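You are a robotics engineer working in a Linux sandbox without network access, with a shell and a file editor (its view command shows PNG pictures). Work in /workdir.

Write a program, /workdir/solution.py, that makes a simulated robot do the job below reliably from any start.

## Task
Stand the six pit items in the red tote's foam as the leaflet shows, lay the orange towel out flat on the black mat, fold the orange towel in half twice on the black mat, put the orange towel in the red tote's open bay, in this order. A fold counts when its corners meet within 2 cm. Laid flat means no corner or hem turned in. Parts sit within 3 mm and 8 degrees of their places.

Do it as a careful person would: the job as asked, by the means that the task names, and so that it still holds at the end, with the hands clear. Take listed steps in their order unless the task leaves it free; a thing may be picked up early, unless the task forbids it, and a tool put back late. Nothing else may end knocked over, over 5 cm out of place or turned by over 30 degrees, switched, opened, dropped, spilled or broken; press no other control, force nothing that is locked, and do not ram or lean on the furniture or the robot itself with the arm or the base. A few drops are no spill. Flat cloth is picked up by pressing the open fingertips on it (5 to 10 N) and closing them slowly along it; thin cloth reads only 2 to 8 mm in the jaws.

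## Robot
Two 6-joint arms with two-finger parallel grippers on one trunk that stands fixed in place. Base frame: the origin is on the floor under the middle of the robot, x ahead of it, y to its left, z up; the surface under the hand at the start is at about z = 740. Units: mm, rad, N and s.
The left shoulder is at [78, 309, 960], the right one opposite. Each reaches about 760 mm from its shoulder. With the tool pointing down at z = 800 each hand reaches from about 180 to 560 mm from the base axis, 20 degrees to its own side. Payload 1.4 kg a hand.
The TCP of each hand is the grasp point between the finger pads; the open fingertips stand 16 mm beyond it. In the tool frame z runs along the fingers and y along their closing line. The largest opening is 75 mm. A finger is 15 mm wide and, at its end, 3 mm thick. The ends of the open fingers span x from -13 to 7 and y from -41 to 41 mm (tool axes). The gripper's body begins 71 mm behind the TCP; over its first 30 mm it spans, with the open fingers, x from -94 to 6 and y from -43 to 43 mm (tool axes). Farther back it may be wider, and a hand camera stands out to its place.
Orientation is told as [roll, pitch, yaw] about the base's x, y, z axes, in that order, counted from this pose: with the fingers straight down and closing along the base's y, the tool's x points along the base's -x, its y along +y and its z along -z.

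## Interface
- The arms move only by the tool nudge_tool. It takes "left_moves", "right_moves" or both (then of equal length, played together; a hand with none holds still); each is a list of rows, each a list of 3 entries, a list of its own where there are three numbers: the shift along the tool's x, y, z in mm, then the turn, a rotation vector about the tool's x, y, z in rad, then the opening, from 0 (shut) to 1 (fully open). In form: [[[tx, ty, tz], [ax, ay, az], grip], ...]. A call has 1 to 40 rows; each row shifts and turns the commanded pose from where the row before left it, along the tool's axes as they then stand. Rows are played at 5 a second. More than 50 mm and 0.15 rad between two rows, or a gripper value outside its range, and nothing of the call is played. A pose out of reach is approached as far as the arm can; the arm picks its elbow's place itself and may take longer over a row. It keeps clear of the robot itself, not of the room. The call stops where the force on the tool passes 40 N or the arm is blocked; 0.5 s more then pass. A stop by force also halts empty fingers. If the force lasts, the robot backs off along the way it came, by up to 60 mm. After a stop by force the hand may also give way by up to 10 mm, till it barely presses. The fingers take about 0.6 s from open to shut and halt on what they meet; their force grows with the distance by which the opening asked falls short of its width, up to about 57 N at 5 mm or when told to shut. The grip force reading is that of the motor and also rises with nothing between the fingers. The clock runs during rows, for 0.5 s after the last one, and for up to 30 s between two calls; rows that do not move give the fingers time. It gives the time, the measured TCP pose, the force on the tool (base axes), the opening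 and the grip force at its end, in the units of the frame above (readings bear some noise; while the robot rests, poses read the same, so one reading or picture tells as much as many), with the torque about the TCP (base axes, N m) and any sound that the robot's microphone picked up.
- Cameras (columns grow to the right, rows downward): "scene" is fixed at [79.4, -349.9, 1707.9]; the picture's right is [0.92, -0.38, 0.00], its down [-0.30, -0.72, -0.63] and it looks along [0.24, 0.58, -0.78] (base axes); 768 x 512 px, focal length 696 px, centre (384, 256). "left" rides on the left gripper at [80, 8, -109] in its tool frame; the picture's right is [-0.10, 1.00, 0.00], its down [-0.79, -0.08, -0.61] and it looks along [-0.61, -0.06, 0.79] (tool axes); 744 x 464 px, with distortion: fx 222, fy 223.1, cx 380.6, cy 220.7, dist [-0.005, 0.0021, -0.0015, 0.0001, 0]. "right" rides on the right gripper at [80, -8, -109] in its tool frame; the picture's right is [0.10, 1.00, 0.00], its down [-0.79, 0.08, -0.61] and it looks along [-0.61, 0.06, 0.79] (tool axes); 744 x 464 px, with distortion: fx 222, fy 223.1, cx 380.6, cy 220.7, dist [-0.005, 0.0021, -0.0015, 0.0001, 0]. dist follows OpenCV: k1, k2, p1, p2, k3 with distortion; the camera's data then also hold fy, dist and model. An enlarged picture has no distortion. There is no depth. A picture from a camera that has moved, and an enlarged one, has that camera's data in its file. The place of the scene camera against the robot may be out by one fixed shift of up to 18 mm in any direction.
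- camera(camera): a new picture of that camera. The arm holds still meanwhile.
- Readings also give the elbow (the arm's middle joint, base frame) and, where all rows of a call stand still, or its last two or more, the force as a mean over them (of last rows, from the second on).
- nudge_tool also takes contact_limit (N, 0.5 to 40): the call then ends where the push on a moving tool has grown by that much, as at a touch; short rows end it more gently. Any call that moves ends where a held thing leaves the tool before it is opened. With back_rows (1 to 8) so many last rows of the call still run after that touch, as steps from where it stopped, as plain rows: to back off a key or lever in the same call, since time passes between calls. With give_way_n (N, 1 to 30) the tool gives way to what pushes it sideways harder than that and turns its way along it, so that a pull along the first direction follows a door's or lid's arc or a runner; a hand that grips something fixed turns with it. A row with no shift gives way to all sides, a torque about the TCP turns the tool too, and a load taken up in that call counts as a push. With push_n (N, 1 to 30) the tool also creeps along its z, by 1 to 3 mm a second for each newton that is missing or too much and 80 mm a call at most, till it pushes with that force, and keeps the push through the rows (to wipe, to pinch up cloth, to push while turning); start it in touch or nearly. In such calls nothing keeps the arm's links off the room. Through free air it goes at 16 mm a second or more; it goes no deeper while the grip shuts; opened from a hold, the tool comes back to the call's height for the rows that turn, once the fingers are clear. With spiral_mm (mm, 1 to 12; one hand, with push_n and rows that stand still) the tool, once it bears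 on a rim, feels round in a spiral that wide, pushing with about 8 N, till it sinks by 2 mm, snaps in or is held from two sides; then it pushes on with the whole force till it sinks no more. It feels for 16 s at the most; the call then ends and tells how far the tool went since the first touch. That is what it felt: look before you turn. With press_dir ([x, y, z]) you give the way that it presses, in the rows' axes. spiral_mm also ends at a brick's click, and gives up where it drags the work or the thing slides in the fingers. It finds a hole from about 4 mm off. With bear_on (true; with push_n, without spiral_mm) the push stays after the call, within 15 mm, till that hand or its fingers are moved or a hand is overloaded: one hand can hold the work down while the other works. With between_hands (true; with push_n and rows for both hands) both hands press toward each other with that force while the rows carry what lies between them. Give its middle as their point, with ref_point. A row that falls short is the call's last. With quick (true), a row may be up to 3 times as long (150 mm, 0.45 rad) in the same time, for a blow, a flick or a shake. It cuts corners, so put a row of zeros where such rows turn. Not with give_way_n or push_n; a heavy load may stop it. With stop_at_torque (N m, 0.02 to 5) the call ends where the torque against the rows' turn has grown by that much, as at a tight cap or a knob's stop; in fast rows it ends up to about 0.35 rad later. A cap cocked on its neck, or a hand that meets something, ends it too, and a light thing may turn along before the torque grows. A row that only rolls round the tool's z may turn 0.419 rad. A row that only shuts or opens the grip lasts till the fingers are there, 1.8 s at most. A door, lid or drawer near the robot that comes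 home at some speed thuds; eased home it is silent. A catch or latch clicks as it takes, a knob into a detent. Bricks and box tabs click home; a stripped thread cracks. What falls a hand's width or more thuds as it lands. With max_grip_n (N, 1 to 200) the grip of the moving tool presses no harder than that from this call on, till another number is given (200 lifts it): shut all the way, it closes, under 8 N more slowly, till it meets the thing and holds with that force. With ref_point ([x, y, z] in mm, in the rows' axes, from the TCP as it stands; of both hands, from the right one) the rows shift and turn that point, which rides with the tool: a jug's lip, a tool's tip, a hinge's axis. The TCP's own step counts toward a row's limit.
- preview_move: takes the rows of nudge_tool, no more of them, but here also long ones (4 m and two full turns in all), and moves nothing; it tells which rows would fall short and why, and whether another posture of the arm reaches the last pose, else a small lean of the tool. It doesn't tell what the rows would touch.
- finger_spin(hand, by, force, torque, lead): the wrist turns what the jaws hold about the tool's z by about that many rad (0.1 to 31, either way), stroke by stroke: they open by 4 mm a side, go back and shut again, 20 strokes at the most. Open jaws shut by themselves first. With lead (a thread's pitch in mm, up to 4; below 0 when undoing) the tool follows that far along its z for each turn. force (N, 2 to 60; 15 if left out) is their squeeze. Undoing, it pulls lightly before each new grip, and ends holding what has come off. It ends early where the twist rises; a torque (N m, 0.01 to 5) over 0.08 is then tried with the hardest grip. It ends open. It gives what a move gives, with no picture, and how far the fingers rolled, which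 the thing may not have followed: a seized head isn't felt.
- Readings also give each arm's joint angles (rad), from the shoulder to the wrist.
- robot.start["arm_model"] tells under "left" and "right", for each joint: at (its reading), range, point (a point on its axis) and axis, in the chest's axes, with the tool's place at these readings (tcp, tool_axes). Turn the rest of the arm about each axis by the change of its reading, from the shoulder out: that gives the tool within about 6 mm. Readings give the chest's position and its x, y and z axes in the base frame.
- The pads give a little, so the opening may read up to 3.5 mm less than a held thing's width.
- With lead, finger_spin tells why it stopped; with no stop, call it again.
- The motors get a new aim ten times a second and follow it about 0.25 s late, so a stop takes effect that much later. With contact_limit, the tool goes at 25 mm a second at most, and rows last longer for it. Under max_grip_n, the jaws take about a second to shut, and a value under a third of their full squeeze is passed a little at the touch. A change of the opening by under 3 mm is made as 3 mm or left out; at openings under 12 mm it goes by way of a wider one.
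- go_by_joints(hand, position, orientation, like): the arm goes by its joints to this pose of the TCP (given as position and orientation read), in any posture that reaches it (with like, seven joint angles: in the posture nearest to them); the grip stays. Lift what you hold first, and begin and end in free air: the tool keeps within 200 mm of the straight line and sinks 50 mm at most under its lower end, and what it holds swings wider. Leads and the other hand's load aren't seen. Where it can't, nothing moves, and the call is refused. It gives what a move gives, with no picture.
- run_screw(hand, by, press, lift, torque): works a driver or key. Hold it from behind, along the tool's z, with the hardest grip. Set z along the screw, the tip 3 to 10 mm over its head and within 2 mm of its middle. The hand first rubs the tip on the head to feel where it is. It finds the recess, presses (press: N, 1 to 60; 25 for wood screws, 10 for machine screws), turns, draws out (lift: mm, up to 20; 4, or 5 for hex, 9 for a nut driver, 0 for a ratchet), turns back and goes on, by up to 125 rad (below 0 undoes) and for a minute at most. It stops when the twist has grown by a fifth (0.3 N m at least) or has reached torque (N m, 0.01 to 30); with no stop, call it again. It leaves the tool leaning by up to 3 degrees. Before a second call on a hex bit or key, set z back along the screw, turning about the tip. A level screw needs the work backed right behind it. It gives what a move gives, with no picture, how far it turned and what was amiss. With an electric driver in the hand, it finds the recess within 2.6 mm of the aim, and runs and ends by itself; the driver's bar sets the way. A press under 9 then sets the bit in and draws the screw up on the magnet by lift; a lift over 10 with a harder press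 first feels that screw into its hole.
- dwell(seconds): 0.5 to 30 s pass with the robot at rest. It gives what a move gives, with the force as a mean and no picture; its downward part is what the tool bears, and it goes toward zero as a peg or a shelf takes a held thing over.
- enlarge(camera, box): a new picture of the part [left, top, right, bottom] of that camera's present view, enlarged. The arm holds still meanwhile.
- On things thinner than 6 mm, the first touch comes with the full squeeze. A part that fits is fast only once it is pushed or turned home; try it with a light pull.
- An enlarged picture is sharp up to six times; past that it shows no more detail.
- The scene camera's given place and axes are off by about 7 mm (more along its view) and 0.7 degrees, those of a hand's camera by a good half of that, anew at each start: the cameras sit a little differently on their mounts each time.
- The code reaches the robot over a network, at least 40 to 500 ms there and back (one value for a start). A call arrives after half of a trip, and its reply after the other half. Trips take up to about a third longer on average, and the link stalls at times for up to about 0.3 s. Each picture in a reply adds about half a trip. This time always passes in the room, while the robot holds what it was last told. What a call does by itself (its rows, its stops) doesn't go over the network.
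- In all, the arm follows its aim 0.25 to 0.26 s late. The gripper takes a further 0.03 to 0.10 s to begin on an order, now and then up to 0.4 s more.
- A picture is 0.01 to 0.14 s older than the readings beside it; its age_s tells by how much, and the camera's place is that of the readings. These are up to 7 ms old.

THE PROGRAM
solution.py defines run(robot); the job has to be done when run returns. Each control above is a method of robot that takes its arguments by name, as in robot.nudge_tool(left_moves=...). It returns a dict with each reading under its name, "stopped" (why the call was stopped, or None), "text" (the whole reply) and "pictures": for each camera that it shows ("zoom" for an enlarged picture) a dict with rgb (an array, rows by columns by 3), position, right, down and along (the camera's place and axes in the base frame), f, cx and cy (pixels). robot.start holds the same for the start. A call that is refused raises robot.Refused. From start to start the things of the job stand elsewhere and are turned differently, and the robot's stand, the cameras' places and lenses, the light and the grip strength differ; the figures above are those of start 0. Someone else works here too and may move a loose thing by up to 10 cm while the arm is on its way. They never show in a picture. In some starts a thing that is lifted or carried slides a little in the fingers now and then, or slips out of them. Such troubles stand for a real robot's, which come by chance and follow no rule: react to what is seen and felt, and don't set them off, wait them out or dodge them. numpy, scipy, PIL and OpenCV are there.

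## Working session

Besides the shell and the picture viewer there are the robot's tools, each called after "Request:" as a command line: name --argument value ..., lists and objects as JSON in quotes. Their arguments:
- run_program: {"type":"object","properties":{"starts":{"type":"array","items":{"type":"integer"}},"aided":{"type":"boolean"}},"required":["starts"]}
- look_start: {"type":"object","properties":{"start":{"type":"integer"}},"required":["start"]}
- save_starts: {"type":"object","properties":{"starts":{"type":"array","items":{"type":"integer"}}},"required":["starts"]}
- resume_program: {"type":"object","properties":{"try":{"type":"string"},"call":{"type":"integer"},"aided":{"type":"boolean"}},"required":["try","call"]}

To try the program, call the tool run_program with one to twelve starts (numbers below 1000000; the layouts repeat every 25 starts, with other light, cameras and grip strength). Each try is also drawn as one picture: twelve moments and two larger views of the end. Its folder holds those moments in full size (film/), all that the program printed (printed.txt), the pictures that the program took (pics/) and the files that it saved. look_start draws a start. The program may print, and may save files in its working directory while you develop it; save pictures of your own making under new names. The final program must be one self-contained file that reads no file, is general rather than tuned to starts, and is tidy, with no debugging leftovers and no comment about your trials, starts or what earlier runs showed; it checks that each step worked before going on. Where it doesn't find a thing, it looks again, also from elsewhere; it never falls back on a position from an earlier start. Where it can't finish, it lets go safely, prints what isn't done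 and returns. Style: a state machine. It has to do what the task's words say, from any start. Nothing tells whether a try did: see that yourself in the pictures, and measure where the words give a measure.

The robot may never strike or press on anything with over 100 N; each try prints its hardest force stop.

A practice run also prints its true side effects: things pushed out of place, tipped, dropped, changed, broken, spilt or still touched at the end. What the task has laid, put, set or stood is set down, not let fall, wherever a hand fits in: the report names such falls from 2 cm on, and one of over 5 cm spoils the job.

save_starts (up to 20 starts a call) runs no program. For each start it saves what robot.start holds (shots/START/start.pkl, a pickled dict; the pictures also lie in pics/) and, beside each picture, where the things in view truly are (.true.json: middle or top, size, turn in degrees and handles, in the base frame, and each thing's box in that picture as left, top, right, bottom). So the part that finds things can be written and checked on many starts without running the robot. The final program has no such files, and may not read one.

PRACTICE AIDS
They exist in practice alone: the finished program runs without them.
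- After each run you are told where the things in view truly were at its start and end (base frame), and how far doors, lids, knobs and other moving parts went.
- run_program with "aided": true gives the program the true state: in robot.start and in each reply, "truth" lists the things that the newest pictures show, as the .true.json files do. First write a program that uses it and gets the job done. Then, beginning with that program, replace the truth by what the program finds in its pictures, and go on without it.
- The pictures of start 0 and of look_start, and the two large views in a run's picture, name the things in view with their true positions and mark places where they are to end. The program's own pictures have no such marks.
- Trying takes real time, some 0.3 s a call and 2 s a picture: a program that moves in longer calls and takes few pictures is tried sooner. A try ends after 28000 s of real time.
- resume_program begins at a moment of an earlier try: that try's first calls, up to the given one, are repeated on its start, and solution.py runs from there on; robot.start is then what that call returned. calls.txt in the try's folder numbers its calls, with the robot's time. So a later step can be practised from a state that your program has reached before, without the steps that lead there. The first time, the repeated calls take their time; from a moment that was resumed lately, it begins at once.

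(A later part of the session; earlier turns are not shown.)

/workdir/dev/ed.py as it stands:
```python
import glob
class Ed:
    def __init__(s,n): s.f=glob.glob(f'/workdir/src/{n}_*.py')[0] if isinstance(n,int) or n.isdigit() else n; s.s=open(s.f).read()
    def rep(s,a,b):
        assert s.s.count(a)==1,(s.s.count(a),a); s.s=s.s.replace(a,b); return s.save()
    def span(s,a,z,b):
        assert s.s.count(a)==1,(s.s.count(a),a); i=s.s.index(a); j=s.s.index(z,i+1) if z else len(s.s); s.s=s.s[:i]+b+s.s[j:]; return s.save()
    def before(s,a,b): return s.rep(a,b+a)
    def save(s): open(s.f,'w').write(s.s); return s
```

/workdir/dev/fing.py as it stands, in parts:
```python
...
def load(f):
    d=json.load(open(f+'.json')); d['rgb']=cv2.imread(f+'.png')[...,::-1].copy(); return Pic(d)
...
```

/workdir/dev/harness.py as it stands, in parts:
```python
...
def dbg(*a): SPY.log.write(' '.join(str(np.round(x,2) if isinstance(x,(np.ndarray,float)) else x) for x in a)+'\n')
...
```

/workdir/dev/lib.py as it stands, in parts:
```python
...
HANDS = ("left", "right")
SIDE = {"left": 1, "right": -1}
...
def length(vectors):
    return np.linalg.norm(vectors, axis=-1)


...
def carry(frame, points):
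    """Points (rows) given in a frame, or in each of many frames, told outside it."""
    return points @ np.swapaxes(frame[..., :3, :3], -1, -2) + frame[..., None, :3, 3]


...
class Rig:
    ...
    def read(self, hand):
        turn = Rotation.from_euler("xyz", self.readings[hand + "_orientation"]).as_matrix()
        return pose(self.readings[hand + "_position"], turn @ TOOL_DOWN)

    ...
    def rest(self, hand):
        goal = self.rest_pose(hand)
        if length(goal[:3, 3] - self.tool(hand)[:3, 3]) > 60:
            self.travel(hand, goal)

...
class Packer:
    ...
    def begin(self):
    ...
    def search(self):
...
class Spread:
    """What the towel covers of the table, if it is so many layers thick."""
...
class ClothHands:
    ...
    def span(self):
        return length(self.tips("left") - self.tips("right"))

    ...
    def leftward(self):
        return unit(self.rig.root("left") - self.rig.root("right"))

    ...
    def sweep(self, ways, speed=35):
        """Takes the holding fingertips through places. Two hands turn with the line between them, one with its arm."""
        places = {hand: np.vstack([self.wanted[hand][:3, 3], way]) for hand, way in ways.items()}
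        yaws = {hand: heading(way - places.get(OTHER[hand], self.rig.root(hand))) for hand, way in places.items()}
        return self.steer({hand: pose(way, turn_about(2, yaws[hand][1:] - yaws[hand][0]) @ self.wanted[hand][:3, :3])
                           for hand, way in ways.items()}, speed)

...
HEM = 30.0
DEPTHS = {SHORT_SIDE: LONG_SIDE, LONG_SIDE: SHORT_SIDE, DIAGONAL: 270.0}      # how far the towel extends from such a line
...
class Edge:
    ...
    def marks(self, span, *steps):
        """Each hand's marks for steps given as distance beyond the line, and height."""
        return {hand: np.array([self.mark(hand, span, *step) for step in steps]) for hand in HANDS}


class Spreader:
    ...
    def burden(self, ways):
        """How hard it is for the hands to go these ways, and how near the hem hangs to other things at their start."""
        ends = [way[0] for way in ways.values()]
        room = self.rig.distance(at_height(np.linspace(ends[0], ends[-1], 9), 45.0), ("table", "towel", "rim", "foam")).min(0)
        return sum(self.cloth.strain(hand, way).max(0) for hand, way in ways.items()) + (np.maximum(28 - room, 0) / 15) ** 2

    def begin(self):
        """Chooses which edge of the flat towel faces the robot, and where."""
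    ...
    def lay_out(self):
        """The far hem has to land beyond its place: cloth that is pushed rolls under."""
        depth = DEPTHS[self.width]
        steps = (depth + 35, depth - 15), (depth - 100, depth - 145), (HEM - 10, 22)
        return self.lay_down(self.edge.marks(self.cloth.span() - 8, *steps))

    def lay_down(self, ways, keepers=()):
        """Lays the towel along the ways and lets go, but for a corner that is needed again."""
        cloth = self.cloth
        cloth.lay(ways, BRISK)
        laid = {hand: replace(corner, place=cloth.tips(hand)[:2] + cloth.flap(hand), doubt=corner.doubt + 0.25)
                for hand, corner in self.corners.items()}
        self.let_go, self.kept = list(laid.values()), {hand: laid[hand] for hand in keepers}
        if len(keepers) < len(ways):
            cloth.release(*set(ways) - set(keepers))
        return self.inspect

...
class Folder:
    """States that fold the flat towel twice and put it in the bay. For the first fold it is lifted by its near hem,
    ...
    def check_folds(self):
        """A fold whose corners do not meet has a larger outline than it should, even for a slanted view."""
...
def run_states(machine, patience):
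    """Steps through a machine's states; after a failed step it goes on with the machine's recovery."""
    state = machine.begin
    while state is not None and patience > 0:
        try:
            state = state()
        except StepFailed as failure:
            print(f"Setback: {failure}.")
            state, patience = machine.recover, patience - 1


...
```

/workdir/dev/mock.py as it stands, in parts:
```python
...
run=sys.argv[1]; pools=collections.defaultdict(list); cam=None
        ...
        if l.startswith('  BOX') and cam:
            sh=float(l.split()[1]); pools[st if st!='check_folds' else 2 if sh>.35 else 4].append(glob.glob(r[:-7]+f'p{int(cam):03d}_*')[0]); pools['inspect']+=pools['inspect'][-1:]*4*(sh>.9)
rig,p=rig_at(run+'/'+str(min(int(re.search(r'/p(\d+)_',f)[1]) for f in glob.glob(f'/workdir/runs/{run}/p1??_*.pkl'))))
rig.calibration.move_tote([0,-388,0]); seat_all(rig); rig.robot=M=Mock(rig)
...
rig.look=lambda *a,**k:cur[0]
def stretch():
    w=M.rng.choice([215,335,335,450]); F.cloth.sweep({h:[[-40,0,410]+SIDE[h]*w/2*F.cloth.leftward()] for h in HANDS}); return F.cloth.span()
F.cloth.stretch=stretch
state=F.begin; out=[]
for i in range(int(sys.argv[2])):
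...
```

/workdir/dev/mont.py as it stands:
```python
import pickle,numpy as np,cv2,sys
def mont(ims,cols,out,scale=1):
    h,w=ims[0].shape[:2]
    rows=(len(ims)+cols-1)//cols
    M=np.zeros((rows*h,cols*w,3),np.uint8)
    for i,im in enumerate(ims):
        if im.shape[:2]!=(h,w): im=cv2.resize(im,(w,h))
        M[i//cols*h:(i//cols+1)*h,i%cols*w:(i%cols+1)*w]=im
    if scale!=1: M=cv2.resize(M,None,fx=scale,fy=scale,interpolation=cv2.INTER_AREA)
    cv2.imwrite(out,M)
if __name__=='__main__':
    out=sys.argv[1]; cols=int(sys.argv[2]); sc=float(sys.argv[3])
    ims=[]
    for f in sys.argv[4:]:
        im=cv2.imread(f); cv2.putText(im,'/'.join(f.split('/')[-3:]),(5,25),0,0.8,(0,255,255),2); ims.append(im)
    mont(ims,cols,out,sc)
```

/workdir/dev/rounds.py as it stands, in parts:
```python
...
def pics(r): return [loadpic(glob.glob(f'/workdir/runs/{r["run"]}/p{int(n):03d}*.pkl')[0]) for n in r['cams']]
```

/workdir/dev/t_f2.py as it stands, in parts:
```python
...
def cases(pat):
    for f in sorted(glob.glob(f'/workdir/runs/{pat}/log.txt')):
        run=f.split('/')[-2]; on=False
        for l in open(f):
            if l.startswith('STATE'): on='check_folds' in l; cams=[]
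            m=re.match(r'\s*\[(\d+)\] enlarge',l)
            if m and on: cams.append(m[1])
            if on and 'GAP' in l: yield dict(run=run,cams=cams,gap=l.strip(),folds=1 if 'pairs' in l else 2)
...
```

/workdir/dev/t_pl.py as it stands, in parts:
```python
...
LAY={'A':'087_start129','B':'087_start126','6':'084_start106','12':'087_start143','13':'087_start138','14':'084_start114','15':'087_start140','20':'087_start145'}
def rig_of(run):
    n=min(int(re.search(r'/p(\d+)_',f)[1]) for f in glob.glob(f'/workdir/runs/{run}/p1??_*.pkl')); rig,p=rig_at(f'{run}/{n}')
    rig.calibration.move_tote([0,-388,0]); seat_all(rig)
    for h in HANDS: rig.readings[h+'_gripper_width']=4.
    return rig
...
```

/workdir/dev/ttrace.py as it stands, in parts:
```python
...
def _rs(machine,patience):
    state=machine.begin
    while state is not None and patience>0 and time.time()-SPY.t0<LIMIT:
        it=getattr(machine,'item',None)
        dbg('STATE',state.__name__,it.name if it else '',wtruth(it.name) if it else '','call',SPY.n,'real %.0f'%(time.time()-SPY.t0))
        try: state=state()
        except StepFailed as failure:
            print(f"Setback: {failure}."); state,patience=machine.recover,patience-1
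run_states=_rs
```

```bash
cd /workdir/dev; python3 - <<'E'
s=open('mock.py').read()
s=s.replace("state=F.begin; out=[]","""def stretch():
    w=M.rng.choice([215,335,335,450]); F.cloth.sweep({h:[[-40,0,410]+SIDE[h]*w/2*F.cloth.leftward()] for h in HANDS}); return F.cloth.span()
F.cloth.stretch=stretch
state=F.begin; out=[]""").replace("f'p{int(cam):03d}_*')[0])\n","f'p{int(cam):03d}_*')[0]); pools['inspect']+=pools['inspect'][-1:]*4*(sh>.9)\n")
open('mock.py','w').write(s)
E
(timeout 300 python3 mock.py 087_start138 110 1 2>&1 | tail -40 | cut -c1-900) & (timeout 300 python3 mock.py 087_start126 110 2 2>&1 | tail -40 | cut -c1-900); wait
cat > t_lo.py <<'E'
from off import *
import re
KIND={**dict.fromkeys((0,4,10,11,19),'A'),6:'6',9:'6',12:'12',18:'12',13:'13',14:'14',21:'14',15:'15',20:'20'}
rows=[]
for f in sorted(sum((glob.glob(f'/workdir/runs/{p}/log.txt') for p in sys.argv[1:]),[])):
    L=open(f).read(); run=f.split('/')[-2]
    for m in re.finditer(r'STATE lay_out.*?\n(.*?)\nTOWEL\s+(\[\[.*?\]\]) (\S+)',L,re.S):
        b=m[1]
        if 'Setback' in b: continue
        P=[np.array(eval(x)) for x in re.findall(r' p(\[.*?\])',b.split('dwell')[0])][-2:]; n=re.search(r'\[(\d+)\] camera',b)[1]
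        d=pickle.load(open(glob.glob(f[:-7]+f'p{int(n):03d}_*')[0],'rb')); P=carry(d['base'],np.array(P)); C=np.array(eval(m[2]))
        E=np.array([[float(v) for v in x.split()] for x in re.findall(r' at \[(.*?)\]',re.search(r'LAY.*',b)[0])]); k=KIND.get(int(run.split('start')[1])%25,'B'); a=int(k in('13','20'))
        o=[]
        for e,p in zip(E,P):
            near=C[length(C[:,:2]-e[:2]).argmin()]; rest=C[C[:,a].argsort()[2:]]; far=rest[abs(rest[:,1-a]-near[1-a]).argmin()]
            o.append('start %4.0f z %3.0f flap %3.0f depth %3.0f far %4.0f'%(p[a],p[2],e[a]-near[a],far[a]-near[a],far[a]))
        rows.append(f'{k:2} {run[:3]}/{run[9:]:3} {float(m[3]):.2f} | '+' | '.join(o))
print('\n'.join(sorted(rows)))
E
python3 t_lo.py '08[1-8]*'
```

```text
087_start126 {'begin': 1, 'inspect': 30, 'choose': 29, 'take_pair': 19, 'draw_out': 14, 'trail': 10, '<the right hand does not hold the towel>': 2, 'recover': 5, '<the left hand does not hold the towel>': 1, 'lay_out': 2, '<the right arm fell short (the held thing>': 2}
087_start138 {'begin': 1, 'inspect': 32, 'choose': 32, 'trail': 19, 'take_pair': 13, 'draw_out': 11, '<the left hand does not hold the towel>': 1, 'recover': 2, '<the right hand does not hold the towel>': 1}
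12 081/93  0.99 | start  158 z 291 flap  15 depth 272 far  124 | start  151 z 299 flap  23 depth 273 far  119
12 081/93  0.99 | start  160 z 296 flap  19 depth 270 far  120 | start  149 z 301 flap  19 depth 271 far  121
12 081/93  0.99 | start  160 z 303 flap  16 depth 268 far  121 | start  151 z 305 flap  15 depth 272 far  125
12 084/112 0.98 | start  159 z 297 flap  16 depth 269 far  124 | start  147 z 302 flap  14 depth 271 far  126
12 087/143 0.98 | start  156 z 299 flap  18 depth 271 far  121 | start  152 z 303 flap  23 depth 273 far  121
12 087/143 0.99 | start  153 z 295 flap  23 depth 270 far  111 | start  154 z 300 flap  19 depth 267 far  118
12 087/143 0.99 | start  154 z 290 flap  23 depth 272 far  113 | start  152 z 299 flap  23 depth 271 far  120
13 081/88  0.91 | start  186 z 393 flap  30 depth 373 far  129 | start  183 z 403 flap  30 depth 397 far  160
13 081/88  1.00 | start  185 z 404 flap   9 depth 393 far  177 | start  184 z 402 flap  19 depth 396 far  173
13 081/88  1.00 | start  198 z 405 flap  22 depth 393 far  157 | start  184 z 397 flap  20 depth 393 far  167
13 084/113 0.98 | start  198 z 397 flap  36 depth 389 far  146 | start  184 z 394 flap  12 depth 392 far  173
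13 084/113 0.99 | start  186 z 399 flap  32 depth 386 far  143 | start  187 z 394 flap  16 depth 392 far  168
13 087/138 0.99 | start  187 z 412 flap  27 depth 393 far  155 | start  187 z 394 flap  30 depth 392 far  154
13 088/163 0.98 | start  188 z 415 flap  15 depth 393 far  172 | start  187 z 396 flap  16 depth 393 far  170
14 081/96  0.98 | start  157 z 293 flap  18 depth 270 far  120 | start  152 z 286 flap  20 depth 268 far  118
14 081/96  0.99 | start  154 z 291 flap  17 depth 267 far  119 | start  150 z 288 flap  19 depth 272 far  125
14 081/96  0.99 | start  157 z 293 flap  14 depth 270 far  125 | start  150 z 291 flap  23 depth 268 far  116
14 084/114 0.99 | start  158 z 287 flap  12 depth 267 far  117 | start  140 z 282 flap  23 depth 273 far  113
14 084/121 0.99 | start  154 z 295 flap  17 depth 271 far  122 | start  141 z 291 flap  26 depth 273 far  116
15 081/90  0.98 | start  147 z 290 flap  28 depth 269 far  112 | start  146 z 299 flap  28 depth 271 far  107
15 084/115 0.99 | start  147 z 288 flap  18 depth 268 far  122 | start  151 z 286 flap  26 depth 272 far  112
15 087/140 0.98 | start  147 z 283 flap  18 depth 268 far  112 | start  148 z 303 flap  20 depth 272 far  125
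15 087/140 1.00 | start  150 z 287 flap  20 depth 269 far  112 | start  147 z 278 flap   5 depth 263 far  126
20 081/95  0.53 | start  220 z 397 flap -135 depth  33 far   -9 | start  213 z 413 flap -103 depth  89 far   16
20 081/95  1.00 | start  231 z 401 flap  21 depth 396 far  201 | start  215 z 400 flap  17 depth 391 far  190
20 087/145 0.99 | start  226 z 409 flap  34 depth 390 far  182 | start  225 z 403 flap  16 depth 393 far  199
6  081/81  0.83 | start  137 z 297 flap  17 depth 272 far  111 | start  151 z 289 flap   3 depth 178 far   30
6  084/106 0.93 | start  135 z 270 flap  12 depth 236 far   71 | start  135 z 290 flap  16 depth 236 far   74
6  084/106 0.98 | start  135 z 268 flap  17 depth 272 far  103 | start  145 z 290 flap  13 depth 264 far  104
6  084/106 0.99 | start  134 z 294 flap  18 depth 273 far  112 | start  137 z 299 flap  16 depth 271 far  110
6  084/106 1.00 | start  135 z 291 flap  14 depth 273 far  117 | start  142 z 301 flap  14 depth 271 far  112
6  084/109 0.56 | start  134 z 285 flap  23 depth 233 far   63 | start  149 z 294 flap  17 depth   0 far -165
6  084/109 0.61 | start  134 z 281 flap  17 depth 261 far  100 | start  145 z 289 flap   1 depth   0 far -147
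6  084/109 0.61 | start  135 z 282 flap  22 depth 271 far  102 | start  144 z 286 flap  -4 depth   0 far -144
6  084/109 1.00 | start  138 z 279 flap  15 depth 273 far  112 | start  145 z 283 flap   9 depth 274 far  124
6  088/156 0.97 | start  134 z 289 flap  26 depth 263 far   93 | start  143 z 300 flap  12 depth 267 far  106
6  088/156 0.98 | start  133 z 280 flap  61 depth 260 far   54 | start  139 z 297 flap  13 depth 274 far  113
6  088/159 0.88 | start  133 z 281 flap  41 depth 222 far   37 | start  145 z 290 flap   9 depth 236 far   83
6  088/159 0.89 | start  127 z 287 flap  13 depth 231 far   74 | start  145 z 284 flap  11 depth 231 far   78
6  088/159 0.95 | start  130 z 284 flap  35 depth 261 far   81 | start  143 z 284 flap  13 depth 265 far  109
A  081/79  0.93 | start  140 z 286 flap  12 depth 271 far  127 | start  141 z 272 flap  39 depth 228 far   57
A  081/79  0.94 | start  136 z 282 flap  17 depth 271 far  121 | start  138 z 289 flap  36 depth 228 far   67
A  081/79  0.97 | start  137 z 283 flap  11 depth 270 far  126 | start  142 z 290 flap  41 depth 264 far   98
A  081/79  0.97 | start  140 z 285 flap   9 depth 267 far  125 | start  141 z 285 flap  45 depth 263 far   90
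A  081/79  0.97 | start  140 z 285 flap  16 depth 270 far  121 | start  144 z 278 flap  26 depth 256 far   94
A  081/85  0.99 | start  161 z 297 flap  16 depth 271 far  129 | start  160 z 282 flap  30 depth 267 far  111
A  084/100 0.98 | start  136 z 276 flap  21 depth 273 far  120 | start  133 z 297 flap  26 depth 270 far  112
A  087/125 0.38 | start  142 z 295 flap  25 depth 146 far  -12 | start  137 z 302 flap -81 depth  30 far  -19
A  087/125 0.39 | start  140 z 293 flap  15 depth 135 far  -11 | start  139 z 296 flap -72 depth  33 far  -28
A  087/125 0.90 | start  137 z 290 flap  18 depth 269 far  120 | start  129 z 299 flap -18 depth 190 far  138
A  087/125 0.97 | start  137 z 291 flap  16 depth 271 far  120 | start  138 z 298 flap  27 depth 265 far  106
A  087/125 0.97 | start  138 z 293 flap  15 depth 273 far  121 | start  131 z 297 flap  36 depth 264 far   94
A  087/125 0.98 | start  136 z 292 flap  14 depth 273 far  127 | start  136 z 313 flap  46 depth 267 far   90
A  087/125 0.98 | start  137 z 294 flap  16 depth 272 far  126 | start  129 z 293 flap  28 depth 270 far  110
A  087/125 0.98 | start  138 z 294 flap  13 depth 272 far  126 | start  137 z 311 flap  46 depth 266 far   89
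A  087/125 0.98 | start  139 z 288 flap  16 depth 271 far  122 | start  131 z 288 flap  28 depth 263 far   98
A  087/129 0.99 | start  140 z 277 flap  14 depth 270 far  119 | start  140 z 282 flap  22 depth 257 far  110
B  081/76  0.99 | start  147 z 279 flap  22 depth 272 far  121 | start  150 z 290 flap  68 depth 263 far   67
B  081/76  0.99 | start  149 z 288 flap  22 depth 270 far  117 | start  150 z 294 flap  21 depth 273 far  125
B  084/102 0.99 | start  152 z 299 flap  17 depth 272 far  126 | start  142 z 283 flap  21 depth 271 far  128
B  084/107 1.00 | start  154 z 281 flap  21 depth 272 far  116 | start  148 z 301 flap  21 depth 273 far  122
B  087/126 0.99 | start  147 z 278 flap  16 depth 268 far  118 | start  148 z 300 flap  18 depth 265 far  118
B  087/142 0.82 | start  147 z 294 flap  18 depth 265 far  116 | start  146 z 300 flap  29 depth 275 far  118
B  087/142 0.83 | start  142 z 289 flap  15 depth 268 far  119 | start  144 z 296 flap  39 depth 265 far   99
B  087/142 0.83 | start  146 z 288 flap  14 depth 272 far  127 | start  145 z 300 flap  26 depth 278 far  127
B  087/142 0.83 | start  148 z 292 flap  13 depth 264 far  119 | start  145 z 301 flap  31 depth 275 far  117
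```

```bash
cd /workdir/dev; cat > e_.py <<'E'
from ed import Ed
e=Ed(50)
e.span('        """The far hem has to land beyond its place','    def lay_down','''        """The far hem has to land beyond its place: cloth that is pushed rolls under. Strained arms sag."""
        span, depth = self.cloth.span() - 8, DEPTHS[self.width]
        sag = min(3 * self.burden(self.edge.marks(span, (depth + 35, depth))), 12)
        steps = (depth + 35, depth - 15 + sag), (depth - 100, depth - 145), (HEM - 10, 22)
        return self.lay_down(self.edge.marks(span, *steps))

''')
e=Ed(90)
e.rep('''recovery."""
    state = machine.begin''','''recovery. A picture that
    shows too little may also make a computation fail."""
    state = machine.begin''')
e.rep('''        except StepFailed as failure:
            print(f"Setback: {failure}.")
            state, patience''','''        except (StepFailed, ValueError, LookupError, cv2.error) as failure:
            print(f"Setback: {failure}.")
            state, patience''')
e=Ed('/workdir/dev/ttrace.py')
e.rep("        except StepFailed as failure:\n","        except Exception as failure:\n            isinstance(failure,StepFailed) or dbg(traceback.format_exc())\n")
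E
python3 e_.py; python3 build.py; cat > t_.py <<'E'
from t_pl import *
from t_f2 import cases,pics
for name,run in LAY.items():
    rig=rig_of(run); F=Folder(rig); S=F.spreader; S.begin(); F.cloth.span=lambda:S.width-65; S.lay_down=lambda w:print(name,w['left'][0].round()); S.lay_out()
for r in cases('08[78]*'):
    ps=pics(r); F.folds=r['folds']; F.cloth.survey=lambda p,l:Spread(ps,l)
    try: print(r['run'],r['gap'][:40],F.check_folds().__name__)
    except StepFailed as e: print(r['run'],r['gap'][:40],e)
E
python3 t_.py | cut -c1-150; python3 build.py ttrace.py full.py
```

```text
A [155. 134. 265.]
B [160. 164. 265.]
6 [150. 134. 268.]
12 [160. 164. 265.]
13 [-128.  200.  390.]
14 [160. 164. 265.]
15 [160. 164. 265.]
20 [-128.  240.  385.]
087_start126 GAP survey pairs [[-4, 18, 7], [1, 1, 6] take_end
087_start126 GAP survey 9 [[1, 3, 6], [-1, 8, 20], [0 take_ridge
087_start138 GAP survey pairs [[2, 18, 9], [6, 7, 3]] take_end
087_start138 GAP survey 12 [[5, 7, 2], [0, 0, 13], [- take_ridge
087_start143 GAP survey pairs [[-6, 19, 5], [3, -10,  take_end
087_start143 GAP survey 17 [[3, -1, 6], [6, -5, 18],  take_ridge
087_start145 GAP survey pairs [[3, 13, 4], [1, 2, 10] take_end
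087_start145 GAP survey 21 [[0, 3, 8], [15, 15, 11],  take_ridge
088_start156 GAP survey pairs [[2, 19, 6], [6, 2, 5]] take_end
088_start156 GAP survey 13 [[7, 5, 3], [11, 8, 18], [ take_ridge
088_start163 GAP survey pairs [[3, 16, 6], [10, 7, 4] take_end
088_start163 GAP survey 14 [[9, 5, 5], [5, -2, 22], [ take_ridge
```

```bash
cd /workdir/dev; cat > e_.py <<'E'
from ed import Ed
Ed(50).rep("min(3 * self.burden(self.edge","min(8 * self.burden(self.edge").rep("(depth + 35, depth))), 12)","(depth + 35, depth))), 10)")
Ed(55).rep("PRE_SHEAR = 7.0","PRE_SHEAR = 6.0")
E
python3 e_.py; python3 build.py ttrace.py full.py; rm -rf ../old/src088; cp -r ../src ../old/src089
```

```text
(no output)
```

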